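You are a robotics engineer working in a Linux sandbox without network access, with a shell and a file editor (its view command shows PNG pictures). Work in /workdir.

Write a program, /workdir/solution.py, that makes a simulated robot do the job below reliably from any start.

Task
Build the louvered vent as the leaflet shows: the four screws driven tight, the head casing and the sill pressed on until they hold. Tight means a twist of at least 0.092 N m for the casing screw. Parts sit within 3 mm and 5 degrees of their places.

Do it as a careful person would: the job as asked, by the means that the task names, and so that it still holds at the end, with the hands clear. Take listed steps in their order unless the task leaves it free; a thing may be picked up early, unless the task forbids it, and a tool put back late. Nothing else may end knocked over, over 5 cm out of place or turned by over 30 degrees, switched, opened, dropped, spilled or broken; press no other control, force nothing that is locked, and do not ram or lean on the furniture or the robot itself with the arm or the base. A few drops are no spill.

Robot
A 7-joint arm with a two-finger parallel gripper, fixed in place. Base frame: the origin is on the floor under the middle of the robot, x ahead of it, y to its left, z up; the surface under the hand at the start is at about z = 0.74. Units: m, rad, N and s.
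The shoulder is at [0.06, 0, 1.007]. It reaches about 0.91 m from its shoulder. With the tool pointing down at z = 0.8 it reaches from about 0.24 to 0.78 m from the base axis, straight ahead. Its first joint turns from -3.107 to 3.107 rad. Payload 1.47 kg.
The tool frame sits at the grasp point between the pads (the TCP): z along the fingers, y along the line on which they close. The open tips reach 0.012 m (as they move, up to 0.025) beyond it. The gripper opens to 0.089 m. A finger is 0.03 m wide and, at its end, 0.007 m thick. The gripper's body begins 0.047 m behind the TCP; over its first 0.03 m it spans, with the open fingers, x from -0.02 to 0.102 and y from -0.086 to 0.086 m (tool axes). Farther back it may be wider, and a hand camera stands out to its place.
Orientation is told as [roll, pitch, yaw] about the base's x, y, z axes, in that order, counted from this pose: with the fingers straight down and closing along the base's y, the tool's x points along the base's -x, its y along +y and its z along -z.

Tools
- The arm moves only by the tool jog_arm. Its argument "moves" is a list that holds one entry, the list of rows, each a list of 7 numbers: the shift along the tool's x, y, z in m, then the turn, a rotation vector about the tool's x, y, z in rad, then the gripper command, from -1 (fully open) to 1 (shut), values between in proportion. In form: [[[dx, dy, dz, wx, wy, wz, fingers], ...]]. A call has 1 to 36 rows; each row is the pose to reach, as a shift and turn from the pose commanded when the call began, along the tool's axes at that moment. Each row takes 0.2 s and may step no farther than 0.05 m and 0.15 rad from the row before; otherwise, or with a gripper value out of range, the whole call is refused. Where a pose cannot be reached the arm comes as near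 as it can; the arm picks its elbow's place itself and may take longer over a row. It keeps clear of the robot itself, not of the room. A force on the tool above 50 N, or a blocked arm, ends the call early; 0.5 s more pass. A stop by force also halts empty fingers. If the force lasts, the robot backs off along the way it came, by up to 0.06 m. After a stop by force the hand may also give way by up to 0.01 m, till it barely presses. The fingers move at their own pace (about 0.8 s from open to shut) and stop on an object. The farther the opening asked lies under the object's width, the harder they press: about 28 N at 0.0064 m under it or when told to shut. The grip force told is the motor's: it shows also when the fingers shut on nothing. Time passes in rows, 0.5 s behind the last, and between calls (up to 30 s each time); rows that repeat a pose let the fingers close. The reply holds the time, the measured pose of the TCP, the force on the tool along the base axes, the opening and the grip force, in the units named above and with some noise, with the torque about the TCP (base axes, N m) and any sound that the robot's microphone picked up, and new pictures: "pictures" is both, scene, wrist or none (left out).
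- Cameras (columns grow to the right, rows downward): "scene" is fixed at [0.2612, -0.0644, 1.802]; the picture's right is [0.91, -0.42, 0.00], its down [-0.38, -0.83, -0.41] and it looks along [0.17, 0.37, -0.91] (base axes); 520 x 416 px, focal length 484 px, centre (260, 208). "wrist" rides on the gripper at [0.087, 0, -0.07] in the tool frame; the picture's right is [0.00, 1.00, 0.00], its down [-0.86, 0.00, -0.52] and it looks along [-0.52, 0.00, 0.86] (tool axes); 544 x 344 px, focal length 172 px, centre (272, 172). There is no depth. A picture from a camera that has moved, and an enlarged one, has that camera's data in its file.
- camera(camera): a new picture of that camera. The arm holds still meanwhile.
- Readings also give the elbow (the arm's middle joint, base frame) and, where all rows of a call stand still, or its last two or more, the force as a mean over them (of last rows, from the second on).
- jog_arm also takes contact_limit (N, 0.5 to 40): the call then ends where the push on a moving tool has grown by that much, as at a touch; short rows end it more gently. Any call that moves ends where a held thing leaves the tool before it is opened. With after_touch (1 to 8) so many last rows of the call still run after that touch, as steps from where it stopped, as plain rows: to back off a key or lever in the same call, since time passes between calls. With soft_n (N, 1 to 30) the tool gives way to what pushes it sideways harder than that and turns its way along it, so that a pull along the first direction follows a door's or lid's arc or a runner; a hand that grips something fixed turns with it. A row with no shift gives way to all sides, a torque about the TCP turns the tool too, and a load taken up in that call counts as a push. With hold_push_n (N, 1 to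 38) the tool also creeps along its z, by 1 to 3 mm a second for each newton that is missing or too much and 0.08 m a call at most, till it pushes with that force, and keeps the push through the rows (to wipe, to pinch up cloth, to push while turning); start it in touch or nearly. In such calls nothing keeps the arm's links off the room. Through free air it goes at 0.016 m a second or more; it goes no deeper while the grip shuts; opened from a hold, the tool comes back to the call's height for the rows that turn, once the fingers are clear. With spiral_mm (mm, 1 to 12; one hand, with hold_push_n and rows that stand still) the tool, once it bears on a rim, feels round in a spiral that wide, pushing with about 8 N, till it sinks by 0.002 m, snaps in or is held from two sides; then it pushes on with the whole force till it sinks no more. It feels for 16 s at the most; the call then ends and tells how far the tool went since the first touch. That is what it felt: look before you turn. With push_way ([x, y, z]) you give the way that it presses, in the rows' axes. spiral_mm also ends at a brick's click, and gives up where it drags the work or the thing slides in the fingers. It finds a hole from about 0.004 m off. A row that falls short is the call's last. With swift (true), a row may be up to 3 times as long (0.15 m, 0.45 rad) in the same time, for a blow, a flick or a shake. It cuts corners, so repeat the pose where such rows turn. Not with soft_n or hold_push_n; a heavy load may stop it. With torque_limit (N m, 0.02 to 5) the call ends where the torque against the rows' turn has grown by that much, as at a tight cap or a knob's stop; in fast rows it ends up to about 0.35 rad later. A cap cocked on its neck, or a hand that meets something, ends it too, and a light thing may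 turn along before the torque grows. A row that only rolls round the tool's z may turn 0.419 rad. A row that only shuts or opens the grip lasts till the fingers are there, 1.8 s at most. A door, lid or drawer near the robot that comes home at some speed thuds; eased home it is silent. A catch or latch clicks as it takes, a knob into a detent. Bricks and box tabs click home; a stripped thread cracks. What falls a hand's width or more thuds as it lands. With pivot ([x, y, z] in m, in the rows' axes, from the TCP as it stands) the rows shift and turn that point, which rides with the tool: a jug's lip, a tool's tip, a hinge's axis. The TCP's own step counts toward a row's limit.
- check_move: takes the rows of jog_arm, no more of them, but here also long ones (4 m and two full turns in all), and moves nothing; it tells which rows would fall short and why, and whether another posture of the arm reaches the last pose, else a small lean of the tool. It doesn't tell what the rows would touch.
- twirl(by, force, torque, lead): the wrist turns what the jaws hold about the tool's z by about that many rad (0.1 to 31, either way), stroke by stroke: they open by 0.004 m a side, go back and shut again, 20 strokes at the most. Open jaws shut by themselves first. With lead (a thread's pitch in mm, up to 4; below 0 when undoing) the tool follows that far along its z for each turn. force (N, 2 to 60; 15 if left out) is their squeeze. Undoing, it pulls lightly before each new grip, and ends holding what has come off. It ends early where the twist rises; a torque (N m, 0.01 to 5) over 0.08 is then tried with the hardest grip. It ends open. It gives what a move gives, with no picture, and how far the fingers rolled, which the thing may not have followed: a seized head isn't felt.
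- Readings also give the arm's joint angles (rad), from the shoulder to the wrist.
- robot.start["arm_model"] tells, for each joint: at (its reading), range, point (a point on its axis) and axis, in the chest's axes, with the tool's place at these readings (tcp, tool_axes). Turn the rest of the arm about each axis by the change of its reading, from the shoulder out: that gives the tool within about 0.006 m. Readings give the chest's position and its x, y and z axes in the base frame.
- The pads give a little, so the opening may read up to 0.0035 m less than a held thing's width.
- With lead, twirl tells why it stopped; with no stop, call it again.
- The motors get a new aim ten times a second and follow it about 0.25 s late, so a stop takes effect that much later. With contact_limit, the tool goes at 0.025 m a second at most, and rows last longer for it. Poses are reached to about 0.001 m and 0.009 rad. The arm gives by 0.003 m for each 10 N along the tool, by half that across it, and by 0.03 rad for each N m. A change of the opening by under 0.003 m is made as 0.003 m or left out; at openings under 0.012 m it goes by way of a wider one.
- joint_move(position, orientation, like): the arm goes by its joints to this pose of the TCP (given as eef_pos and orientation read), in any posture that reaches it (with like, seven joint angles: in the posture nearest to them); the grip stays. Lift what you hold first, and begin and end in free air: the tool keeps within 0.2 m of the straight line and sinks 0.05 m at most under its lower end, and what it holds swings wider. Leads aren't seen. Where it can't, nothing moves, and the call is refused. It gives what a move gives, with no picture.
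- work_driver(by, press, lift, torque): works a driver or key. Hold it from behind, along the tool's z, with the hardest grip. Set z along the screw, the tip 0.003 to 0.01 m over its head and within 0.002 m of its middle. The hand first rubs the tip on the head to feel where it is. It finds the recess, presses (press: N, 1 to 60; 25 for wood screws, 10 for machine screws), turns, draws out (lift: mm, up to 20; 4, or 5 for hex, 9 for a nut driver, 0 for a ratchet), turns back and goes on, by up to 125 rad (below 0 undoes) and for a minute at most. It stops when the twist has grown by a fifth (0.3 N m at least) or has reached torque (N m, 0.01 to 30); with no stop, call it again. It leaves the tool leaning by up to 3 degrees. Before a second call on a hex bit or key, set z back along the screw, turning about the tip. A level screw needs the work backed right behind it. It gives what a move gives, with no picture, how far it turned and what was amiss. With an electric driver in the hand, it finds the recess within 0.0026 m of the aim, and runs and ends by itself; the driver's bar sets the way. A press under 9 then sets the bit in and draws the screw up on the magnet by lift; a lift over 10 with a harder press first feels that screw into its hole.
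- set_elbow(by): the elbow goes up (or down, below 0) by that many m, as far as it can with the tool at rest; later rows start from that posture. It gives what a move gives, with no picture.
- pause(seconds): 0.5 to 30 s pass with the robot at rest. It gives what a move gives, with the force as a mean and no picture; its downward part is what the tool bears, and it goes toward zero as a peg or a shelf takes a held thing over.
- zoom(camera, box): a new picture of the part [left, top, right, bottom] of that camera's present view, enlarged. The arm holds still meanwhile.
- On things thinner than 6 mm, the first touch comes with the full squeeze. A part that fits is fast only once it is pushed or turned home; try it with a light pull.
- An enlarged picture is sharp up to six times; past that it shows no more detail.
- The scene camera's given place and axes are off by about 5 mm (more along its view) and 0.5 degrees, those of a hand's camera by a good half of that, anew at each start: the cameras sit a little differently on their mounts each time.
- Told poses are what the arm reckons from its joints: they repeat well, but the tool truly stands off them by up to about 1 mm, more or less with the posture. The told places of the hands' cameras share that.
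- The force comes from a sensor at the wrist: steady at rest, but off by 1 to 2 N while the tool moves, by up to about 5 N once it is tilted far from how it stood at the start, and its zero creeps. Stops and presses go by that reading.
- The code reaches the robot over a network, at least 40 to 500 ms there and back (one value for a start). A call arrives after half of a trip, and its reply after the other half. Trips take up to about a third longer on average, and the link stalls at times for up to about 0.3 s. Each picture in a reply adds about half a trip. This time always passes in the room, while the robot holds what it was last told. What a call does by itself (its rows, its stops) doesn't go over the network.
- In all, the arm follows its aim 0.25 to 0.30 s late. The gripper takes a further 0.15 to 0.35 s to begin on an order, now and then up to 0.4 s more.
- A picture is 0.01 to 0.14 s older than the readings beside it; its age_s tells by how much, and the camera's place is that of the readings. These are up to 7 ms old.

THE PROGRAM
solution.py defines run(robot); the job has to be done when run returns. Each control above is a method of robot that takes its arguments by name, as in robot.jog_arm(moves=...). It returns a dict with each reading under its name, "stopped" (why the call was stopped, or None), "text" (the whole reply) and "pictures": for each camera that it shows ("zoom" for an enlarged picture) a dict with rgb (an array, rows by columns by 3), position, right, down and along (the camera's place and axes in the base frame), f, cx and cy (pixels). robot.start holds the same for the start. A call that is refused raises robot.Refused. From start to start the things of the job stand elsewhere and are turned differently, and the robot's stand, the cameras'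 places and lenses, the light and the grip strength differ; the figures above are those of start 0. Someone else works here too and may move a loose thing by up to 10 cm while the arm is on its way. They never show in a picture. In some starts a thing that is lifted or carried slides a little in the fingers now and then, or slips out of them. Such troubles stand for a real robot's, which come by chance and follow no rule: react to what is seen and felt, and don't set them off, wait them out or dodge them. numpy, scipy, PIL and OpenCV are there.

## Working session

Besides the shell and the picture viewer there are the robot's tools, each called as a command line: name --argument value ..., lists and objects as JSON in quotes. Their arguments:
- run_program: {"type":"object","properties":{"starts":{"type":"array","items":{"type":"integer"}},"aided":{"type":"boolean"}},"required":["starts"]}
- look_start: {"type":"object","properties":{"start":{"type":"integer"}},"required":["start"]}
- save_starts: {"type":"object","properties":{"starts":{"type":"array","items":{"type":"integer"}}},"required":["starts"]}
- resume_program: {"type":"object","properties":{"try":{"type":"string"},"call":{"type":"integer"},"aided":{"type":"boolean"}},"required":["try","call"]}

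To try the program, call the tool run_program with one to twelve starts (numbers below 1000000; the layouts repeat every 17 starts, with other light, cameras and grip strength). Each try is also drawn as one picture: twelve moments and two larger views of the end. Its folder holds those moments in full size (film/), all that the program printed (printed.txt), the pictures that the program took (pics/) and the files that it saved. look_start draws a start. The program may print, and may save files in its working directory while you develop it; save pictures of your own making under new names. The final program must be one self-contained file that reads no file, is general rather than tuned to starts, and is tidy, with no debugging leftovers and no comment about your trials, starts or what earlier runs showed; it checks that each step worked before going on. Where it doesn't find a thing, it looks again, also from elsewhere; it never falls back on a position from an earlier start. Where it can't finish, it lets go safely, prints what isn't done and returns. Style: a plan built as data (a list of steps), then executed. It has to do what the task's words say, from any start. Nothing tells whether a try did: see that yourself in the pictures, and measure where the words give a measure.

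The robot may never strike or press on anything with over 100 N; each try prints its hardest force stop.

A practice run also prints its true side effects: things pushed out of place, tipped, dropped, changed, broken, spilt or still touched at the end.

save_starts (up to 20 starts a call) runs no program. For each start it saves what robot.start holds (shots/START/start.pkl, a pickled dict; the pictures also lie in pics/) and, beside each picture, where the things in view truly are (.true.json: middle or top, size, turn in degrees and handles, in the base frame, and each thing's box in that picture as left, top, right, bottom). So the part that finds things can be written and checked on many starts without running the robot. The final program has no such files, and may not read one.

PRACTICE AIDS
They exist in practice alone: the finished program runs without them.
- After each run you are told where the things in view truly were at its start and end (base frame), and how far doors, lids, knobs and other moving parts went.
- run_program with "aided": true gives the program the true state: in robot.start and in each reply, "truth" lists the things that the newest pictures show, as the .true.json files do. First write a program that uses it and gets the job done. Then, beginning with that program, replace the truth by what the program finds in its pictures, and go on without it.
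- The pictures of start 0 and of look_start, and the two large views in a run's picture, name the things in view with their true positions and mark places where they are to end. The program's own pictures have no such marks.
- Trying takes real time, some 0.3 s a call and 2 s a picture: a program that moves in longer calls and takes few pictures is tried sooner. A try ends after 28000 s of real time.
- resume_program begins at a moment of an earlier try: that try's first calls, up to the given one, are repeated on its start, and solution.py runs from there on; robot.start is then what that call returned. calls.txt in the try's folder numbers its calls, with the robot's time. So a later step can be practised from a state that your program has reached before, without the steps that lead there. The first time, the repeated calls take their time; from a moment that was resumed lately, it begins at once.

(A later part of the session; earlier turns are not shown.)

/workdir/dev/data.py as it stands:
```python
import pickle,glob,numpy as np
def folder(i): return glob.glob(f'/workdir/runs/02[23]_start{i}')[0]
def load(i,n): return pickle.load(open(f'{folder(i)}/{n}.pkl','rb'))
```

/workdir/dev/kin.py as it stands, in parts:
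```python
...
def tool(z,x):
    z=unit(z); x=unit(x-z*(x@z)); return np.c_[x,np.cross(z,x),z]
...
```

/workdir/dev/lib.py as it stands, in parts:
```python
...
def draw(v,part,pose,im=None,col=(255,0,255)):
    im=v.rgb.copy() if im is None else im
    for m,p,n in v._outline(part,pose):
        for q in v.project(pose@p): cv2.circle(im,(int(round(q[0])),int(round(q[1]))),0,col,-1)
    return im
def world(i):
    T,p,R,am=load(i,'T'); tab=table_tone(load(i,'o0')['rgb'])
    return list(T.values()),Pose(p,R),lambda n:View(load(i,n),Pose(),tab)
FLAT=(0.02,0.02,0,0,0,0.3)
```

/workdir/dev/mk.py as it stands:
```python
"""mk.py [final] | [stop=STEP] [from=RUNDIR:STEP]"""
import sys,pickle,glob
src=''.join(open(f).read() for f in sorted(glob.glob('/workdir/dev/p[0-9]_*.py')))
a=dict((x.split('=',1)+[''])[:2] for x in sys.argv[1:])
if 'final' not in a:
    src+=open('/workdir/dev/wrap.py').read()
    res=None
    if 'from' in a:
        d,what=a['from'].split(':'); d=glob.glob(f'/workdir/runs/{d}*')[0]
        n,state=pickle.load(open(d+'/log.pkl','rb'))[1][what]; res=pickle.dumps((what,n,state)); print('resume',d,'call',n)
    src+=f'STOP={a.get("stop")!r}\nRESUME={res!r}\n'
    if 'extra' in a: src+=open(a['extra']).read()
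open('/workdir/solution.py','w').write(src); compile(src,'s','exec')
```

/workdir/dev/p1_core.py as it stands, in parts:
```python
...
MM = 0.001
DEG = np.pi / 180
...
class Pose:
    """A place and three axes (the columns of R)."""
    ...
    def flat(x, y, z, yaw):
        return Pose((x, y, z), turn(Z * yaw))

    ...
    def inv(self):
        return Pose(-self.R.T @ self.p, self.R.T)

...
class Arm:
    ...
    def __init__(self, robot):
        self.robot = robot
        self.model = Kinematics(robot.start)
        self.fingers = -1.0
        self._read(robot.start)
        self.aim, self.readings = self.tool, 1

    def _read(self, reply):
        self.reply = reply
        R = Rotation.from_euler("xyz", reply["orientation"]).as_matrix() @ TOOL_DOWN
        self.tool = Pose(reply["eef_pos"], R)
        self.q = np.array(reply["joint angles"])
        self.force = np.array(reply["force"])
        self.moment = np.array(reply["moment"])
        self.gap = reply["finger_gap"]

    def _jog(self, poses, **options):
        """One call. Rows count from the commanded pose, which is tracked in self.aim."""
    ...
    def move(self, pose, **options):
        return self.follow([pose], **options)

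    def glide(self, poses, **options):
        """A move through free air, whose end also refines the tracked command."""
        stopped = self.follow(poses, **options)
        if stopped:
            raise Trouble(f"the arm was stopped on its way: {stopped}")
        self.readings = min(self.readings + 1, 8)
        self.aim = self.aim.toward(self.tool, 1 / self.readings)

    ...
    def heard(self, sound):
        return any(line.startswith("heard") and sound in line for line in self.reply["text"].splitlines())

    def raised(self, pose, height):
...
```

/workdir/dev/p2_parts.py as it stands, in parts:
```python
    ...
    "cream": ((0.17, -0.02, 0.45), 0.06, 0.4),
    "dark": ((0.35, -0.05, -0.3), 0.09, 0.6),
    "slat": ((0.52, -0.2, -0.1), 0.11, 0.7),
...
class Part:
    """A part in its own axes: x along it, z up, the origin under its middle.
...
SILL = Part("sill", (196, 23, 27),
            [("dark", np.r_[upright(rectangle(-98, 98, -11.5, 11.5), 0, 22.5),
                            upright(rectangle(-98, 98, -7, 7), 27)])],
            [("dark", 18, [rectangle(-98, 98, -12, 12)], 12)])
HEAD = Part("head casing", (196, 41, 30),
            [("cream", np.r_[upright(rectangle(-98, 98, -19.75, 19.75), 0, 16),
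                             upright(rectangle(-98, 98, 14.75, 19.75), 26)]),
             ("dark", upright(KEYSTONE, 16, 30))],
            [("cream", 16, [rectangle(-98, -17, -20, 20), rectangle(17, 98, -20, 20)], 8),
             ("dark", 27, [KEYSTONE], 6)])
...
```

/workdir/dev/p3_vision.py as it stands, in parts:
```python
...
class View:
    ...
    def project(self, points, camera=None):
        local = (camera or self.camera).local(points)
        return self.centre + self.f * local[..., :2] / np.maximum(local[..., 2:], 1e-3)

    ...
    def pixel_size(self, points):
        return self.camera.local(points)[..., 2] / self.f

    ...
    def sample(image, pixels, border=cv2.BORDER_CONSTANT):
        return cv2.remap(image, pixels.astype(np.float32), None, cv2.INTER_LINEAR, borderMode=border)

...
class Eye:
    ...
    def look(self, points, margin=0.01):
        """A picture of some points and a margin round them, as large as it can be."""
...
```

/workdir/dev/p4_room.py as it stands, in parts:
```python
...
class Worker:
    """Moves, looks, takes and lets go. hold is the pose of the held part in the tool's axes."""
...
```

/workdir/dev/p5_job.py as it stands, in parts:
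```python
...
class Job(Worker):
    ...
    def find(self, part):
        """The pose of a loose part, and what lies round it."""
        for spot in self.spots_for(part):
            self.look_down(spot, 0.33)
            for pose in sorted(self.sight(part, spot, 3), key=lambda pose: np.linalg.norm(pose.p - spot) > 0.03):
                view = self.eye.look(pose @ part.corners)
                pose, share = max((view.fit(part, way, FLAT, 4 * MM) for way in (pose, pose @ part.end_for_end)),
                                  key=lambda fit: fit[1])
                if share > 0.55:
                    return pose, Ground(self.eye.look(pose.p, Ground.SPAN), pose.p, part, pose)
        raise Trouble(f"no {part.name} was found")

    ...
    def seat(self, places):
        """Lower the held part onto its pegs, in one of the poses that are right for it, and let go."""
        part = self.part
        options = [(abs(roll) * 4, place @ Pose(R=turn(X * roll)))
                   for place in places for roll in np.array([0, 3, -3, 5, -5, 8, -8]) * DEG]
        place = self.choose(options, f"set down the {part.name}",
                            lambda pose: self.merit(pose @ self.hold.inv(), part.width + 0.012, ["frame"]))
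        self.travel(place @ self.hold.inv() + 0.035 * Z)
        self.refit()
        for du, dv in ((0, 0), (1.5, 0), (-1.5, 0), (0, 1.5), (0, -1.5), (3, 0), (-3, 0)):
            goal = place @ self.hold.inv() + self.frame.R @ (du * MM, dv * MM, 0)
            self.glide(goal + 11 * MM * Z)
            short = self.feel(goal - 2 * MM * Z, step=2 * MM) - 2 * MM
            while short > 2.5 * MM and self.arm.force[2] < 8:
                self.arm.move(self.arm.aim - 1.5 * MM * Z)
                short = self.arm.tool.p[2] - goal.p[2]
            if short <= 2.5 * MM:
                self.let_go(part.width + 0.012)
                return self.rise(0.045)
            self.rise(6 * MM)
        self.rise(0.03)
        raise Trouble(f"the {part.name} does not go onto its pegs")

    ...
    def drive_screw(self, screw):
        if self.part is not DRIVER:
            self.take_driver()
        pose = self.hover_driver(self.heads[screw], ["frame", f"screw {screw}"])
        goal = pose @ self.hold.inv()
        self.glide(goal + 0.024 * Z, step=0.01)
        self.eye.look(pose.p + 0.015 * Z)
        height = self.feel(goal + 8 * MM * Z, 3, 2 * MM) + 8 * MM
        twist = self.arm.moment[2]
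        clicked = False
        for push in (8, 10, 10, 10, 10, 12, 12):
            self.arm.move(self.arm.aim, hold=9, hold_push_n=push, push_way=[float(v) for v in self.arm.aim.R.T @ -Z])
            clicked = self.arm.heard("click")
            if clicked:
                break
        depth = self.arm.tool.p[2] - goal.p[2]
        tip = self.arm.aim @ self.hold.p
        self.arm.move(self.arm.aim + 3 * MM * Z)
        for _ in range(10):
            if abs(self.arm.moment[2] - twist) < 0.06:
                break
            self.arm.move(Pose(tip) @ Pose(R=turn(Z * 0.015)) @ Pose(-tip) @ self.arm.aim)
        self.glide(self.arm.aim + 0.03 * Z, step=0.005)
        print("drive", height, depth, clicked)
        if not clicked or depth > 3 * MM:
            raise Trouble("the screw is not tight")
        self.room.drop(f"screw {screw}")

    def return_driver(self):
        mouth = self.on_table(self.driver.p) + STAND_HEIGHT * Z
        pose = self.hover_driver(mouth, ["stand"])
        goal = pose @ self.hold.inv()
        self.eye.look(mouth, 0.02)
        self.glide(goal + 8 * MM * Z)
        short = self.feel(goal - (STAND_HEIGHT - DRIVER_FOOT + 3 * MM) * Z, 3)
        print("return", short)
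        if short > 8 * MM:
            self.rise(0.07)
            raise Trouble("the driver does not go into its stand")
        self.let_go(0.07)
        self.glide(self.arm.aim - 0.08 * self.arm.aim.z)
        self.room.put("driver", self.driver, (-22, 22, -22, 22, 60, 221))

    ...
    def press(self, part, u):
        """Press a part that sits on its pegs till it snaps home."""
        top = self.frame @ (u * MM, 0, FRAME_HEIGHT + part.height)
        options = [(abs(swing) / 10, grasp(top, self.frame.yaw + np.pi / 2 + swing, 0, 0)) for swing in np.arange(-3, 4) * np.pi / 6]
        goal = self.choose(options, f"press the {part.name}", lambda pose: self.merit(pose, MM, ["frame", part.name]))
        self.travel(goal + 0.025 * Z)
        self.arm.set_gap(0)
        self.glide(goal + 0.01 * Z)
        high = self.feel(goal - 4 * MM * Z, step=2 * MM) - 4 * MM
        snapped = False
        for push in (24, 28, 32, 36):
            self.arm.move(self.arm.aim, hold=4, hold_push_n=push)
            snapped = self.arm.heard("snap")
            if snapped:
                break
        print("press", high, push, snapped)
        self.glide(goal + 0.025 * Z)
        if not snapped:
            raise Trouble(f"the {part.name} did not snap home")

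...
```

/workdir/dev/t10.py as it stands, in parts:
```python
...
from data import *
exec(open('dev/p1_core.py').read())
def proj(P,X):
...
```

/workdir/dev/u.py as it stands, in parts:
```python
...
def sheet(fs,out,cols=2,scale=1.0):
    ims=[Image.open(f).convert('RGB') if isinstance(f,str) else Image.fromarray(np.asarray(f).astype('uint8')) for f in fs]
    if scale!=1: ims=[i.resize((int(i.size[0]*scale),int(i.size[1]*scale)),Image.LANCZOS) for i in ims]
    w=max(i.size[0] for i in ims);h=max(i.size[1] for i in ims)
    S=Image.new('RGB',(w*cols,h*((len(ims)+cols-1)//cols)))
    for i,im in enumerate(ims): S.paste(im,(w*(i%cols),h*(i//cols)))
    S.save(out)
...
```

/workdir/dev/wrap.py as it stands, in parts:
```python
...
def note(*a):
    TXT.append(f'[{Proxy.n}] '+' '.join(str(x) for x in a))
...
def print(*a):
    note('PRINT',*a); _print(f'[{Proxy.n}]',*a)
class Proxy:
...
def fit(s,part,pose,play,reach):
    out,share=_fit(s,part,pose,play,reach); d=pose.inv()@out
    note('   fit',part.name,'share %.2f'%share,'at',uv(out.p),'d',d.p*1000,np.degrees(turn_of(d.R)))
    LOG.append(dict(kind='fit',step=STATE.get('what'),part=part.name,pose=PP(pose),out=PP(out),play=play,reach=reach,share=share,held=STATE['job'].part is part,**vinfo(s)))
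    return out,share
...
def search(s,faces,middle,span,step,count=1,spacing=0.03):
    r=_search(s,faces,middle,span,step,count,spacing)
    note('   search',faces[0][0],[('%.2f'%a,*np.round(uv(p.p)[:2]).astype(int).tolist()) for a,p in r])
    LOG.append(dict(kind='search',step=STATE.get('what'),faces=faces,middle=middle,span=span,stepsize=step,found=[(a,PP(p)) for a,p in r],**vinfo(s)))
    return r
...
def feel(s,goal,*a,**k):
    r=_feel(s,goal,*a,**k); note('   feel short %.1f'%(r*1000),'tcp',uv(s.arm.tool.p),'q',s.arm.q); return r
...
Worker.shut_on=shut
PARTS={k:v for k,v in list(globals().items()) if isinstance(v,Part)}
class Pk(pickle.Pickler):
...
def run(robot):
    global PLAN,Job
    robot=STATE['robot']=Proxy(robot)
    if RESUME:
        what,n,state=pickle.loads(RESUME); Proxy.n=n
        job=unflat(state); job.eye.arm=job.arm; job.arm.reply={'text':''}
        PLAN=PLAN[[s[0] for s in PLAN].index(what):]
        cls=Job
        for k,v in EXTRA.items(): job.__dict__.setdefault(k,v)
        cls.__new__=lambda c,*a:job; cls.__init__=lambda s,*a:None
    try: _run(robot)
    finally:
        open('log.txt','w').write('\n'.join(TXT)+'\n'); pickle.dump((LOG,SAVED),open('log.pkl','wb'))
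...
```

View /workdir/pics/a.png

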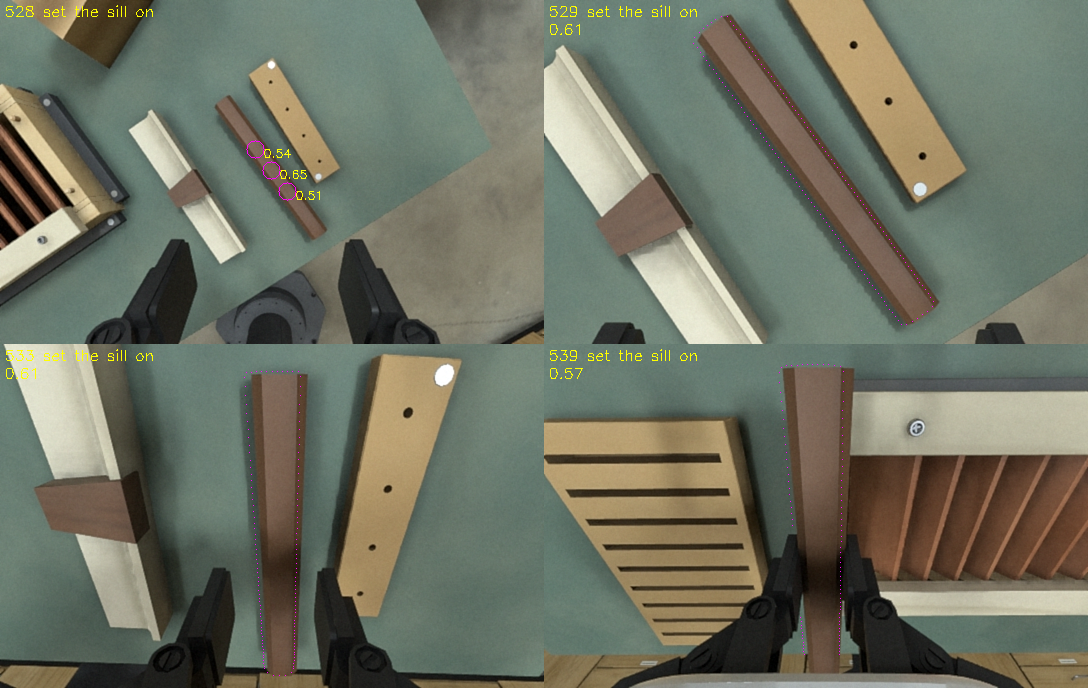

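```bash
cd /workdir/dev; cat lib.py; cat > t15.py <<'E'
from lib import *
for i in range(17):
    T,F,V=world(i)
    t=[t for t in T if 'sill' in t['name']][0]
    if i==0: print(t)
    best=None
    for n in ('r1','r2','r3','r4','o1','o2'):
        try: v=V(n)
        except Exception as e: continue
        c=np.array(t['centre']); px=v.project(c)
        d=np.linalg.norm((px-[272,172])/[272,172])+20*v.pixel_size(c)*10
        if best is None or d<best[0]: best=(d,n,v)
    v=best[2]
    P=Pose.flat(c[0],c[1],F.p[2],np.radians(t['turn']))
    if t['size'][0]<t['size'][1]: P=P@Pose.flat(0,0,0,np.pi/2)
    s,P=v.search(SILL.faces,P.p,0.13,0.002)[0]
    Q=Part("sill",(196,23,27),[("not table",SILL.pieces[0][1])])
    P,sh=v.fit(Q,P,FLAT,0.004)
    out=f'{i} {best[1]} {v.pixel_size(c)*1000:.2f} {sh:.2f} '
    for y,z in ((-9.3,24.7),(0,27),(9.3,24.7)):
        pts=P@(np.array([(x,y,z) for x in range(-80,81,4)])*MM)
        out+=str(np.round(np.median(v.sample(v.tones,v.project(pts)[None])[0],0)*100).astype(int))+' '
    print(out)
E
python3 t15.py
```

```text
import sys,time; sys.path.insert(0,'/workdir/dev')
from data import *; from u import *
for f in ('p1_core','p2_parts','p3_vision'): exec(open(f'/workdir/dev/{f}.py').read())
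np.set_printoptions(precision=2,suppress=True,linewidth=200)
def draw(v,part,pose,im=None,col=(255,0,255)):
    im=v.rgb.copy() if im is None else im
    for m,p,n in v._outline(part,pose):
        for q in v.project(pose@p): cv2.circle(im,(int(round(q[0])),int(round(q[1]))),0,col,-1)
    return im
def world(i):
    T,p,R,am=load(i,'T'); tab=table_tone(load(i,'o0')['rgb'])
    return list(T.values()),Pose(p,R),lambda n:View(load(i,n),Pose(),tab)
FLAT=(0.02,0.02,0,0,0,0.3)
{'name': 'dark sill', 'centre': [0.608, 0.11, 0.753], 'size': [0.023, 0.196, 0.027], 'yaw': 138.0, 'tilt': 0, 'foot_top_z': [0.74, 0.767]}Traceback (most recent call last):
  File "/workdir/dev/t15.py", line 14, in <module>
    P=Pose.flat(c[0],c[1],F.p[2],np.radians(t['turn']))
                                            ~^^^^^^^^
KeyError: 'turn'
```

```bash
cd /workdir/dev; sed -i "s/t\['turn'\]/t['yaw']/" t15.py; python3 t15.py
```

```text
{'name': 'dark sill', 'centre': [0.608, 0.11, 0.753], 'size': [0.023, 0.196, 0.027], 'yaw': 138.0, 'tilt': 0, 'foot_top_z': [0.74, 0.767]}
0 r2 0.85 0.90 [ 44 -20 -68] [ 34  -5 -20] [ 43 -18 -57] 
1 r4 0.85 0.98 [ 23  -8 -38] [ 30  -3 -20] [ 42 -19 -72] 
2 r2 0.85 0.78 [ 43 -21 -61] [ 32  -3 -15] [ 43 -18 -64] 
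3 r2 0.85 0.98 [ 44 -23 -74] [ 34  -5 -35] [ 43 -19 -81] 
4 r2 0.85 0.98 [ 43 -22 -63] [ 34  -5 -22] [ 43 -17 -66] 
5 r2 0.85 0.65 [ 45 -23 -75] [ 35  -5 -26] [ 43 -17 -63] 
6 r1 0.85 0.02 [ 45 -24 -65] [ 35  -6 -25] [ 42 -17 -70] 
7 r3 0.85 0.54 [ 45 -23 -68] [ 35  -6 -30] [ 43 -18 -74] 
8 r2 0.85 0.98 [ 42 -18 -47] [ 36  -6 -28] [ 40 -21 -87] 
9 r2 0.85 0.50 [ 45 -21 -82] [ 35  -5 -31] [ 42 -18 -59] 
10 r2 0.85 0.90 [ 42 -21 -70] [ 33  -4 -26] [ 43 -19 -77] 
11 r3 0.85 0.02 [ 43 -22 -73] [ 34  -6 -31] [ 42 -17 -70] 
12 r2 0.85 0.90 [ 45 -23 -60] [ 35  -6 -21] [ 41 -16 -72] 
13 r2 0.85 0.91 [ 42 -21 -65] [ 33  -4 -21] [ 43 -20 -68] 
14 r2 0.85 0.98 [ 43 -20 -58] [ 32  -3 -17] [ 42 -18 -66] 
15 r1 0.85 0.98 [ 44 -21 -65] [ 35  -6 -27] [ 42 -17 -72] 
16 r2 0.85 0.51 [ 44 -23 -67] [ 34  -7 -21] [ 41 -18 -57] 
```

```bash
cd /workdir/dev; sed -i 's/"dark": ((0.35, -0.05, -0.3), 0.09, 0.6),/"dark": ((0.39, -0.13, -0.55), 0.11, 0.9),/' p2_parts.py; cat > t15.py <<'E'
from lib import *
ims=[]
for i in range(17):
    T,F,V=world(i); out=f'{i} '
    for name,part in (('sill',SILL),('head',HEAD)):
        t=[t for t in T if name in t['name']][0]
        best=None
        for n in ('r1','r2','r3','r4'):
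            v=V(n)
            c=np.array(t['centre']); px=v.project(c)
            d=np.linalg.norm((px-[272,172])/[272,122])
            if best is None or d<best[0]: best=(d,n,v)
        v=best[2]
        P=Pose.flat(c[0],c[1],F.p[2],0)
        (s,P),(s2,_)=v.search(part.faces,P.p,0.2,0.003,2,0.12)
        Q=Part("sill",(196,23,27),[("not table",p[1]) for p in part.pieces])
        P1,sh1=max((v.fit(part,w,FLAT,0.004) for w in (P,P@part.end_for_end)),key=lambda f:f[1])
        shr=v.fit(part,P1@part.end_for_end,FLAT,0.004)[1]
        P2,sh2=v.fit(Q,P1,FLAT,0.004)
        d=P1.inv()@P2
        out+=f'| {name} {s:.2f} {s2:.2f} fit {sh1:.2f} rev {shr:.2f} nt {sh2:.2f} {d.p[:2]*1000} {d.yaw/DEG:.1f} '
        if sh1<0.7: ims.append(draw(v,part,P1))
    print(out)
sheet(ims[:6],'/workdir/pics/a.png',2)
E
python3 t15.py
```

```text
0 | sill 0.61 0.20 fit 0.50 rev 0.50 nt 0.90 [ 0.47 -0.09] 0.0 | head 0.63 0.23 fit 0.77 rev 0.45 nt 0.98 [-0.78  1.44] -0.0 
1 | sill 0.45 0.20 fit 0.91 rev 0.91 nt 0.98 [-0.27 -0.13] -0.0 | head 0.58 0.27 fit 0.78 rev 0.45 nt 0.74 [-0.69  1.51] 0.0 
2 | sill 0.51 0.18 fit 0.98 rev 0.98 nt 0.78 [-0.3   0.13] -0.1 | head 0.67 0.21 fit 0.81 rev 0.46 nt 0.69 [-0.03  0.5 ] -0.0 
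3 | sill 0.58 0.20 fit 0.00 rev 0.00 nt 0.98 [-6.71  0.1 ] -0.1 | head 0.59 0.21 fit 0.55 rev 0.27 nt 0.80 [-0.89  1.81] 0.1 
4 | sill 0.60 0.23 fit 0.98 rev 0.98 nt 0.98 [0.04 0.14] -0.0 | head 0.59 0.24 fit 0.94 rev 0.32 nt 0.95 [-0.2  -0.59] -0.0 
5 | sill 0.63 0.21 fit 0.98 rev 0.98 nt 0.65 [-0.54  0.15] -0.1 | head 0.59 0.19 fit 0.45 rev 0.28 nt 0.95 [1.46 1.9 ] 0.0 
6 | sill 0.58 0.22 fit 0.50 rev 0.50 nt 0.61 [1.69 0.19] -0.0 | head 0.65 0.27 fit 0.83 rev 0.44 nt 0.98 [-0.32  0.46] -0.1 
7 | sill 0.58 0.21 fit 0.54 rev 0.54 nt 0.54 [-0.43  0.13] -0.0 | head 0.62 0.19 fit 0.79 rev 0.48 nt 0.58 [-1.29  1.32] 0.0 
8 | sill 0.69 0.24 fit 0.98 rev 0.98 nt 0.98 [-0.11 -0.47] -0.1 | head 0.58 0.27 fit 0.60 rev 0.32 nt 0.98 [-1.29  2.35] -0.0 
9 | sill 0.61 0.23 fit 0.50 rev 0.50 nt 0.50 [-2.23  0.13] 0.0 | head 0.64 0.23 fit 0.59 rev 0.30 nt 0.84 [0.9 1.4] 0.0 
10 | sill 0.54 0.22 fit 0.49 rev 0.51 nt 0.90 [0.8  0.06] -0.0 | head 0.59 0.24 fit 0.59 rev 0.34 nt 0.91 [-0.75  1.86] -0.0 
11 | sill 0.56 0.19 fit 0.00 rev 0.00 nt 0.00 [-0.   -0.15] -0.0 | head 0.64 0.18 fit 0.78 rev 0.53 nt 0.58 [-0.71  1.23] -0.0 
12 | sill 0.52 0.19 fit 0.00 rev 0.00 nt 0.98 [ 6.11 -0.22] -0.0 | head 0.66 0.20 fit 0.86 rev 0.34 nt 0.98 [0.32 0.68] -0.0 
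13 | sill 0.58 0.22 fit 0.51 rev 0.50 nt 0.91 [ 0.58 -0.08] -0.0 | head 0.60 0.25 fit 0.60 rev 0.39 nt 0.67 [-1.21  2.08] -0.0 
14 | sill 0.54 0.20 fit 0.55 rev 0.54 nt 0.98 [ 0.5  -0.15] -0.0 | head 0.66 0.21 fit 0.87 rev 0.44 nt 0.53 [0.46 0.2 ] 0.0 
15 | sill 0.47 0.27 fit 0.00 rev 0.00 nt 0.00 [-0.   -0.12] -0.0 | head 0.62 0.18 fit 0.78 rev 0.45 nt 0.89 [0.06 1.  ] -0.1 
16 | sill 0.61 0.24 fit 0.51 rev 0.50 nt 0.50 [ 0.4  -0.15] 0.0 | head 0.61 0.28 fit 0.78 rev 0.42 nt 0.63 [-0.92  1.78] -0.1 
```

View /workdir/pics/a.png

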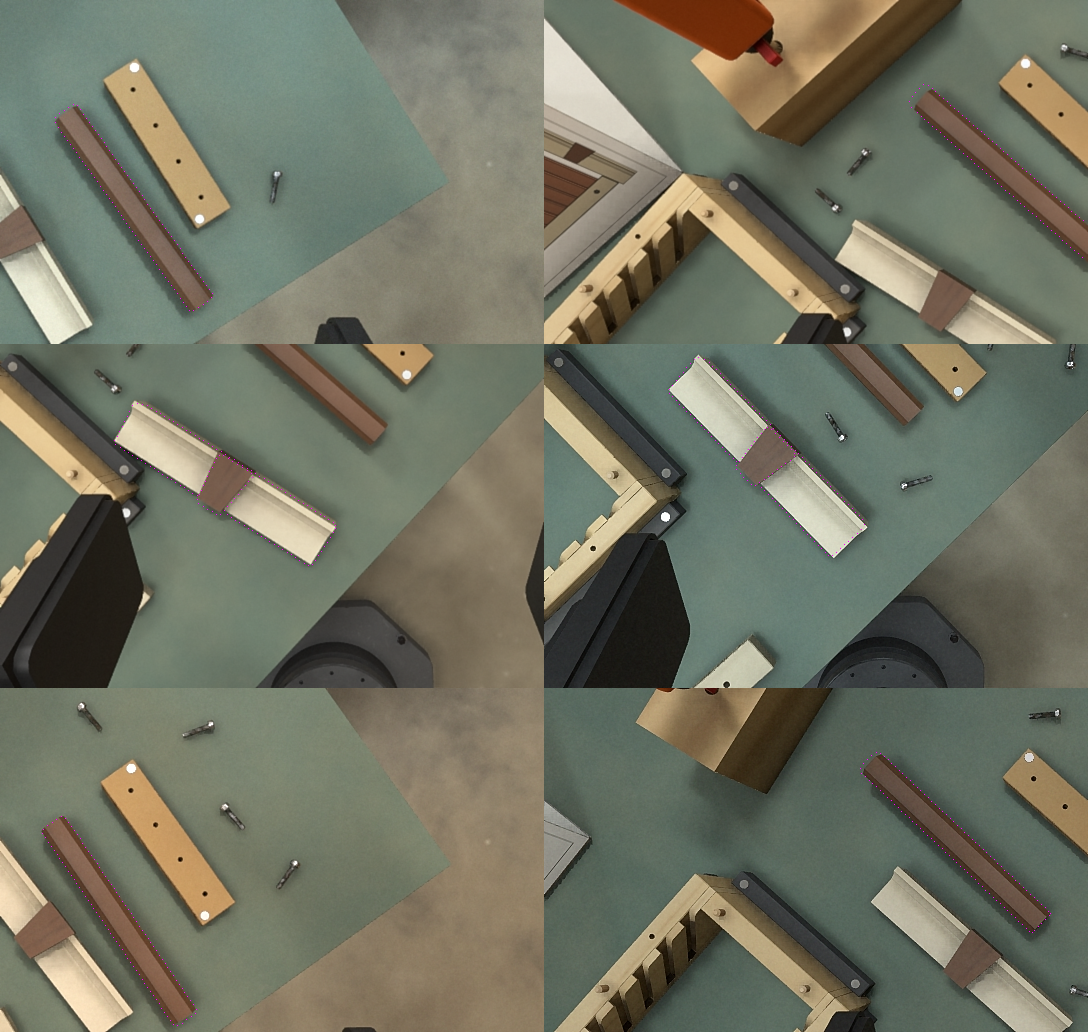

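```bash
cd /workdir/dev; python3 - <<'E'
import re
def sub(f,a,b,n=1):
    s=open(f).read(); assert s.count(a)>=1,(f,a); open(f,'w').write(s.replace(a,b) if n==0 else s.replace(a,b,n))
sub('p1_core.py','''        self.fingers = -1.0
        self._read(robot.start)''','''        self.fingers, self.sounds = -1.0, []
        self._read(robot.start)''')
sub('p1_core.py','''        self.gap = reply["finger_gap"]
''','''        self.gap = reply["finger_gap"]
        self.sounds += [line for line in reply.get("text", "").splitlines() if line.startswith("heard")]
''')
sub('p1_core.py','''        return any(line.startswith("heard") and sound in line for line in self.reply["text"].splitlines())
''','''        """Whether a sound was heard since self.sounds was last cleared."""
        return any(sound in line for line in self.sounds)

    def bear_down(self, force, rows):
        self.move(self.aim, hold=rows, hold_push_n=force, push_way=(self.aim.R.T @ -Z).tolist())

    def ease_off(self, height, **options):
        """Rise from a push, in which the command lay deeper than the tool."""
        self.move(self.aim + height * Z, **options)
        self.aim, self.readings = self.tool, 1
''')
sub('p5_job.py','''        clicked = False
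        for push in (8, 10, 10, 10, 10, 12, 12):
            self.arm.move(self.arm.aim, hold=9, hold_push_n=push, push_way=[float(v) for v in self.arm.aim.R.T @ -Z])
''','''        self.arm.sounds.clear()
        for push in (8, 10, 10, 10, 10, 12, 12):
            self.arm.bear_down(push, 9)
''')
sub('p5_job.py','''        self.glide(self.arm.aim + 0.03 * Z, step=0.005)
        print("drive", height, depth, clicked)
''','''        self.arm.ease_off(0.03, step=0.005)
        note("drive", height, depth, clicked)
''')
sub('p5_job.py','print("return", short)','note("return", short)')
sub('p5_job.py','''        snapped = False
        for push in (24, 28, 32, 36):
            self.arm.move(self.arm.aim, hold=4, hold_push_n=push)
            snapped = self.arm.heard("snap")
            if snapped:
                break
        print("press", high, push, snapped)
        self.glide(goal + 0.025 * Z)
        if not snapped:
''','''        for push in (24, 28, 32, 36):
            self.arm.bear_down(push, 4)
            if self.arm.heard("snap"):
                break
        note("press", high, push)
        self.arm.ease_off(0.04)
        if not self.arm.heard("snap"):
''')
sub('p5_job.py','''        self.refit()
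        for du, dv in''','''        self.refit()
        self.arm.sounds.clear()
        for du, dv in''')
sub('p5_job.py','''            short = self.feel(goal - 2 * MM * Z, step=2 * MM) - 2 * MM
            while short > 2.5 * MM and self.arm.force[2] < 8:''','''            unloaded = self.arm.force[2]
            short = self.feel(goal - 2 * MM * Z, step=2 * MM) - 2 * MM
            while short > 2.5 * MM and self.arm.force[2] < unloaded + 7:''')
sub('p5_job.py','view.fit(part, way, FLAT, 4 * MM) for way','view.fit(part, way, FLAT, 4 * MM + part.length / 40) for way')
sub('p5_job.py','view = self.eye.look(pose @ part.corners)\n','view = self.eye.look(pose @ part.corners, 0.01 + part.length / 40)\n')
s=open('wrap.py').read()
s=s.replace("PARTS={k:v for","""_refit=Worker.refit
def held_truth(s,tag):
    pose=s.arm.tool@s.hold; c=pose@((s.part.bulk.min(0)+s.part.bulk.max(0))/2)
    ts=[t for t in Proxy.truth or [] if s.part.name.split()[-1] in t['name'] and 'centre' in t]
    if ts:
        t=min(ts,key=lambda t:np.linalg.norm(c-t['centre']))
        note('   TRUTH',tag,s.part.name,'d(tool)',s.arm.tool.R.T@(t['centre']-c)*1000,'tilt',t.get('tilt'),'exp %.0f'%np.degrees(np.arccos(min(1,pose.z[2]))),'gap %.1f'%(s.arm.gap*1000))
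def refit(s,*a):
    r=_refit(s,*a); held_truth(s,'refit'); return r
Worker.refit=refit
_shut2=Worker.shut_on
def shut2(s,part,*a):
    r=_shut2(s,part,*a)
    if r: s.eye.look(s.arm.tool@s.hold@part.corners,6*MM); held_truth(s,'shut')
    return r
Worker.shut_on=shut2
PARTS={k:v for""",1)
s=s.replace("job.arm.reply={'text':''}","job.arm.reply={'text':''}; job.arm.__dict__.setdefault('sounds',[])")
open('wrap.py','w').write(s)
E
python3 mk.py
```

```text
(no output)
```

run_program --starts '[0,1,2]' --aided true

```text
start 0: the program ran to its end; ended at 1100 s after 624 calls; force stops 0; side effects: none; picture: runs/032_start0/film.png
truly, at the start (base frame, m): louver slat middle [0.126, 0.55, 0.774], turned 45.0 degrees; louver slat middle [0.146, 0.57, 0.774], turned 45.0 degrees; louver slat middle [0.166, 0.59, 0.774], turned 45.0 degrees; louver slat middle [0.185, 0.609, 0.774], turned 45.0 degrees; louver slat middle [0.205, 0.629, 0.774], turned 45.0 degrees; louver slat middle [0.225, 0.649, 0.774], turned 45.0 degrees; louver slat middle [0.245, 0.669, 0.774], turned 45.0 degrees; louver slat middle [0.265, 0.689, 0.774], turned 45.0 degrees; louver slat middle [0.284, 0.708, 0.774], turned 45.0 degrees; side casing middle [0.297, 0.303, 0.746], turned -45.0 degrees; side casing middle [0.331, 0.399, 0.746], turned 135.0 degrees; head casing middle [0.563, 0.205, 0.755], turned -46.0 degrees; dark sill middle [0.608, 0.11, 0.753], turned 138.0 degrees; casing screw middle [0.435, 0.152, 0.743], turned -135.0 degrees; casing screw middle [0.523, 0.233, 0.743], turned 155.0 degrees; casing screw middle [0.654, -0.005, 0.743], turned -93.0 degrees
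truly, at the end (base frame, m): louver slat middle [0.542, 0.385, 0.767], turned -45.0 degrees; louver slat middle [0.523, 0.405, 0.767], turned -45.0 degrees; louver slat middle [0.503, 0.425, 0.767], turned -45.0 degrees; louver slat middle [0.483, 0.444, 0.767], turned -45.0 degrees; louver slat middle [0.464, 0.464, 0.767], turned -45.0 degrees; louver slat middle [0.443, 0.484, 0.767], turned -45.0 degrees; louver slat middle [0.424, 0.504, 0.767], turned -45.0 degrees; louver slat middle [0.404, 0.523, 0.767], turned -45.0 degrees; louver slat middle [0.384, 0.543, 0.767], turned -45.0 degrees; side casing middle [0.411, 0.411, 0.796], turned -45.0 degrees; side casing middle [0.515, 0.516, 0.796], turned -45.0 degrees; head casing middle [0.58, 0.347, 0.805], turned -45.0 degrees; dark sill middle [0.353, 0.574, 0.804], turned 135.0 degrees; casing screw middle [0.59, 0.442, 0.793], turned -90.0 degrees; casing screw middle [0.441, 0.59, 0.793], turned -122.0 degrees; casing screw middle [0.337, 0.486, 0.793], turned 16.0 degrees
[624] The vent is built.

start 1: the program ran to its end; ended at 299 s after 206 calls; force stops 0; side effects: none; picture: runs/032_start1/film.png
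truly, at the start (base frame, m): louver slat middle [0.055, 0.55, 0.774], turned 45.0 degrees; louver slat middle [0.075, 0.57, 0.774], turned 45.0 degrees; louver slat middle [0.095, 0.59, 0.774], turned 45.0 degrees; louver slat middle [0.115, 0.61, 0.774], turned 45.0 degrees; louver slat middle [0.134, 0.629, 0.774], turned 45.0 degrees; louver slat middle [0.154, 0.649, 0.774], turned 45.0 degrees; louver slat middle [0.174, 0.669, 0.774], turned 45.0 degrees; louver slat middle [0.194, 0.689, 0.774], turned 45.0 degrees; louver slat middle [0.214, 0.708, 0.774], turned 45.0 degrees; side casing middle [0.229, 0.303, 0.746], turned -43.0 degrees; side casing middle [0.344, 0.324, 0.746], turned 136.0 degrees; head casing middle [0.478, 0.186, 0.755], turned -44.0 degrees; dark sill middle [0.77, 0.156, 0.753], turned -14.0 degrees; casing screw middle [0.53, 0.166, 0.743], turned -175.0 degrees; casing screw middle [0.351, 0.155, 0.743], turned -99.0 degrees; casing screw middle [0.598, -0.016, 0.743], turned -64.0 degrees
truly, at the end (base frame, m): louver slat middle [0.055, 0.55, 0.774], turned 45.0 degrees; louver slat middle [0.075, 0.57, 0.774], turned 45.0 degrees; louver slat middle [0.432, 0.425, 0.767], turned -45.0 degrees; louver slat middle [0.413, 0.444, 0.767], turned -45.0 degrees; louver slat middle [0.393, 0.464, 0.767], turned -45.0 degrees; louver slat middle [0.373, 0.484, 0.767], turned -45.0 degrees; louver slat middle [0.353, 0.503, 0.767], turned -45.0 degrees; louver slat middle [0.333, 0.523, 0.767], turned -45.0 degrees; louver slat middle [0.314, 0.543, 0.767], turned -45.0 degrees; side casing middle [0.229, 0.303, 0.746], turned -43.0 degrees; side casing middle [0.344, 0.324, 0.746], turned 136.0 degrees; head casing middle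 [0.478, 0.186, 0.755], turned -44.0 degrees; dark sill middle [0.77, 0.156, 0.753], turned -14.0 degrees; casing screw middle [0.53, 0.166, 0.743], turned -175.0 degrees; electric cross screwdriver middle [0.613, 0.307, 0.899], turned -24.0 degrees; way bar (green end pushed in: it drives in; red: o middle [0.611, 0.303, 0.848], slid to 0.005 (shut -0.005, open 0.005)
truly, parts that move: way bar (green end pushed in: it drives in; red: o slides from -5 (shut) to 5 (open) mm: 5 at the start, 5 to 5 on the way, 5 at the end
[114] slat 4: the slat does not go into its grooves
[202] slat 8: no way to take a slat
[203] slat 8: no way to take a slat
[204] slat 8: no way to take a slat
[205] slat 8: no way to take a slat
[206] Not done: slat 8, push slat 8 home, slat 9, push slat 9 home, far side casing, check the far side casing, near side casing, check the near side casing, stand screw 1, stand screw 2, stand screw 3, stand screw 4, drive screw 1, drive screw 2, drive screw 3, drive screw 4, put the driver back, set the sill on, press the sill, set the head casing on, press the head casing, stand clear

start 2: the program ran to its end; ended at 722 s after 461 calls; force stops 0; side effects: none; picture: runs/032_start2/film.png
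truly, at the start (base frame, m): louver slat middle [0.197, 0.479, 0.774], turned 45.0 degrees; louver slat middle [0.216, 0.499, 0.774], turned 45.0 degrees; louver slat middle [0.236, 0.519, 0.774], turned 45.0 degrees; louver slat middle [0.256, 0.539, 0.774], turned 45.0 degrees; louver slat middle [0.276, 0.559, 0.774], turned 45.0 degrees; louver slat middle [0.296, 0.578, 0.774], turned 45.0 degrees; louver slat middle [0.315, 0.598, 0.774], turned 45.0 degrees; louver slat middle [0.335, 0.618, 0.774], turned 45.0 degrees; louver slat middle [0.355, 0.638, 0.774], turned 45.0 degrees; side casing middle [0.376, 0.235, 0.746], turned -45.0 degrees; side casing middle [0.365, 0.328, 0.746], turned -50.0 degrees; head casing middle [0.704, 0.172, 0.755], turned -45.0 degrees; dark sill middle [0.744, 0.078, 0.753], turned -50.0 degrees; casing screw middle [0.625, 0.033, 0.743], turned 158.0 degrees; casing screw middle [0.878, 0.094, 0.743], turned 100.0 degrees; vent frame middle [0.534, 0.392, 0.769], turned -45.0 degrees
truly, at the end (base frame, m): louver slat middle [0.613, 0.313, 0.767], turned -45.0 degrees; louver slat middle [0.593, 0.333, 0.767], turned -45.0 degrees; louver slat middle [0.573, 0.353, 0.767], turned -45.0 degrees; louver slat middle [0.554, 0.373, 0.767], turned -45.0 degrees; louver slat middle [0.534, 0.392, 0.767], turned -45.0 degrees; louver slat middle [0.514, 0.412, 0.767], turned -45.0 degrees; louver slat middle [0.494, 0.432, 0.767], turned -45.0 degrees; louver slat middle [0.475, 0.452, 0.767], turned -45.0 degrees; louver slat middle [0.455, 0.472, 0.767], turned -45.0 degrees; side casing middle [0.587, 0.444, 0.796], turned -45.0 degrees; side casing middle [0.482, 0.34, 0.796], turned 135.0 degrees; head casing middle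 [0.704, 0.172, 0.755], turned -45.0 degrees; dark sill middle [0.744, 0.078, 0.753], turned -50.0 degrees; casing screw middle [0.661, 0.37, 0.803], turned -110.0 degrees; casing screw middle [0.878, 0.094, 0.743], turned 100.0 degrees; casing screw middle [0.41, 0.26, 0.743], turned 21.0 degrees
truly, parts that move: way bar (green end pushed in: it drives in; red: o slides from -5 (shut) to 5 (open) mm: 5 at the start, 5 to 5 on the way, 5 at the end
[331] stand screw 2: the screw does not stand in its hole
[367] stand screw 2: the fingers missed the screw
[386] stand screw 2: the arm was stopped on its way: fell short
[460] stand screw 2: the screw does not go into its hole
[461] Not done: stand screw 2, stand screw 3, stand screw 4, drive screw 1, drive screw 2, drive screw 3, drive screw 4, put the driver back, set the sill on, press the sill, set the head casing on, press the head casing, stand clear
```

```bash
cd /workdir; for r in 0 1 2; do echo; grep -h TRUTH runs/032_start$r/log.txt | sed -E 's/ +/ /g; s/TRUTH //; s/d\(tool\) //' | awk '{printf "%s%s", $0, (NR%2?"  |  ":"\n")}' ; done | cut -c1-170
```

```text
[45] shut slat [ 0.9 -0.4 -0.4] tilt 0 exp 0 gap 7.2  |  [48] refit slat [0.8 1.2 0.6] tilt 45 exp 45 gap 6.8
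[62] shut slat [ 1.1 1. -0.3] tilt 0 exp 0 gap 7.2  |  [65] refit slat [ 1. -0.2 0.3] tilt 45 exp 45 gap 6.8
[79] shut slat [ 0.8 0.5 -0.4] tilt 0 exp 0 gap 7.2  |  [82] refit slat [ 0.4 1.7 -0.3] tilt 45 exp 45 gap 6.8
[96] shut slat [ 0.9 0.1 -0.6] tilt 1 exp 0 gap 6.8  |  [99] refit slat [ 1.6 0.5 -0.2] tilt 45 exp 45 gap 6.8
[113] shut slat [ 0.8 -0.4 -0.3] tilt 0 exp 0 gap 6.8  |  [116] refit slat [ 0.6 -0.4 -0.4] tilt 45 exp 45 gap 6.8
[130] shut slat [ 0.5 -0.7 -0.4] tilt 0 exp 0 gap 7.2  |  [133] refit slat [ 0.8 0.8 -0.5] tilt 45 exp 45 gap 6.8
[147] shut slat [ 0.8 0.8 -1. ] tilt 0 exp 0 gap 6.8  |  [150] refit slat [ 1.3 0.2 -1.2] tilt 45 exp 45 gap 6.8
[164] shut slat [ 0.4 0.4 -0.7] tilt 0 exp 0 gap 6.8  |  [167] refit slat [0.2 0.8 0.1] tilt 45 exp 45 gap 6.8
[181] shut slat [ 0.3 0.3 -1. ] tilt 0 exp 0 gap 6.8  |  [184] refit slat [ 0.6 0.5 -1. ] tilt 45 exp 45 gap 6.8
[205] shut side casing [ 0.9 -1.1 -0.9] tilt 0 exp 0 gap 32.0  |  [209] refit side casing [ 0.7 -0.1 -1.2] tilt 0 exp 0 gap 32.0
[234] shut side casing [-0.7 0.3 -1. ] tilt 0 exp 0 gap 32.0  |  [237] refit side casing [-0.5 0. -0.6] tilt 0 exp 0 gap 32.0
[262] shut screw [0.1 1.1 1.3] tilt 84 exp 0 gap 8.8  |  [282] shut screw [-0.7 0. 1.8] tilt 84 exp 0 gap 8.8
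[285] refit screw [-0.5 0.5 1.4] tilt 1 exp 85 gap 8.8  |  [303] shut screw [-0.2 0.2 1.7] tilt 84 exp 0 gap 8.8
[325] shut screw [ 0.2 -0.9 0.9] tilt 84 exp 0 gap 8.8  |  [328] refit screw [0. 0.3 2.1] tilt 2 exp 85 gap 8.8
[350] shut screw [0.9 0.5 1. ] tilt 83 exp 0 gap 8.8  |  [370] shut screw [-0.7 -0.2 1.8] tilt 84 exp 0 gap 8.8
[373] refit screw [0.1 0.3 2.7] tilt 2 exp 84 gap 8.8  |  [403] shut screw [-138.3 -347.7 -113. ] tilt 0 exp 0 gap 8.8
[423] shut screw [ -20.7 -103.6 -131.3] tilt 0 exp 0 gap 8.8  |  [426] refit screw [146.9 -15.2 -38.9] tilt 0 exp 85 gap 8.8
[523] shut sill [ 0.6 0.2 -1.3] tilt 0 exp 0 gap 23.2  |  [526] refit sill [ 0.8 0.4 -0.4] tilt 0 exp 0 gap 22.8
[579] shut head casing [ 0.2 0.7 -0.5] tilt 0 exp 0 gap 41.2  |  [582] refit head casing [ 0.1 0.5 -0.6] tilt 0 exp 0 gap 41.2

[45] shut slat [ 1.2 0.5 -0.4] tilt 0 exp 0 gap 6.6  |  [48] refit slat [ 0.5 0.3 -0.2] tilt 45 exp 45 gap 6.6
[62] shut slat [0.6 0.5 0.2] tilt 0 exp 0 gap 7.0  |  [65] refit slat [-0. 0.5 0.4] tilt 45 exp 45 gap 6.6
[79] shut slat [ 1.5 -0.3 -0.4] tilt 0 exp 0 gap 7.0  |  [82] refit slat [-1. 0.3 4.5] tilt 45 exp 45 gap 6.6
[96] shut slat [ 1.7 -0.6 0.1] tilt 0 exp 1 gap 7.0  |  [99] refit slat [ 1.7 -0. 0.1] tilt 45 exp 45 gap 6.6
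[117] refit slat [ 1.8 -0.4 -0. ] tilt 46 exp 45 gap 6.6  |  [143] shut slat [ 1.5 -0.6 -0.4] tilt 0 exp 0 gap 6.6
[146] refit slat [ 1.5 0. -1.2] tilt 45 exp 45 gap 6.6  |  [162] shut slat [1.7 0.1 0.5] tilt 1 exp 0 gap 7.0
[165] refit slat [2.5 0.7 0.7] tilt 46 exp 45 gap 6.6  |  [187] shut slat [1.8 0.2 0.5] tilt 0 exp 0 gap 7.0
[190] refit slat [ 2.1 -0.1 0.3] tilt 45 exp 45 gap 6.6  |  
[48] shut slat [ 0.8 0.6 -0. ] tilt 0 exp 0 gap 7.2  |  [51] refit slat [0.7 0.8 0.3] tilt 45 exp 45 gap 6.8
[65] shut slat [ 0.8 0.3 -0.1] tilt 1 exp 0 gap 7.2  |  [68] refit slat [ 0.8 1.1 -0.7] tilt 44 exp 45 gap 6.8
[82] shut slat [ 0.7 0. -0.6] tilt 1 exp 1 gap 7.2  |  [85] refit slat [-0.9 1.6 -0.7] tilt 45 exp 45 gap 6.8
[99] shut slat [ 0.7 -0.1 -0.4] tilt 1 exp 0 gap 7.2  |  [102] refit slat [ 1.1 0.9 -0.8] tilt 44 exp 45 gap 6.8
[116] shut slat [ 0.3 0.1 -0.5] tilt 1 exp 0 gap 7.2  |  [119] refit slat [1.3 0.6 0.7] tilt 45 exp 45 gap 6.8
[133] shut slat [ 0.3 0. -0.6] tilt 1 exp 0 gap 7.2  |  [136] refit slat [0.2 0.7 1.1] tilt 44 exp 45 gap 6.8
[150] shut slat [1.4 0.1 0. ] tilt 1 exp 0 gap 7.2  |  [153] refit slat [ 2. 1.1 -0.9] tilt 45 exp 45 gap 6.8
[167] shut slat [ 1. 0. -0.2] tilt 1 exp 0 gap 6.8  |  [170] refit slat [ 0.8 -0.1 -0.6] tilt 45 exp 45 gap 6.8
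[184] shut slat [ 1. -0.2 -0.2] tilt 1 exp 0 gap 7.2  |  [187] refit slat [ 1.1 0.4 -0.2] tilt 45 exp 45 gap 6.8
[208] shut side casing [-0.2 0.3 -0.7] tilt 0 exp 0 gap 32.0  |  [211] refit side casing [ 0.7 -0. 0. ] tilt 0 exp 0 gap 32.0
[230] shut side casing [-0.2 -0.7 -0.7] tilt 0 exp 0 gap 32.0  |  [234] refit side casing [ 0.3 -0.1 -0. ] tilt 0 exp 0 gap 32.0
[259] shut screw [ 0.3 -0.5 0.4] tilt 84 exp 0 gap 8.8  |  [280] shut screw [-0.8 -0.3 2.2] tilt 84 exp 0 gap 8.8
[283] refit screw [-0.8 -0. 1.5] tilt 1 exp 84 gap 8.8  |  [301] shut screw [ 5. -4.4 -0.8] tilt 86 exp 0 gap 9.6
[321] shut screw [-0.9 0.1 1.8] tilt 84 exp 0 gap 8.8  |  [325] refit screw [ 0.2 -0.7 1.1] tilt 1 exp 85 gap 8.8
[345] shut screw [0.2 0. 1.7] tilt 84 exp 0 gap 8.8  |  [380] shut screw [-1.4 0.1 1.5] tilt 84 exp 0 gap 8.8
[383] refit screw [19. -0.2 34.4] tilt 0 exp 85 gap 8.8  |  [389] refit screw [17.5 -0.4 33.1] tilt 0 exp 84 gap 8.8
```

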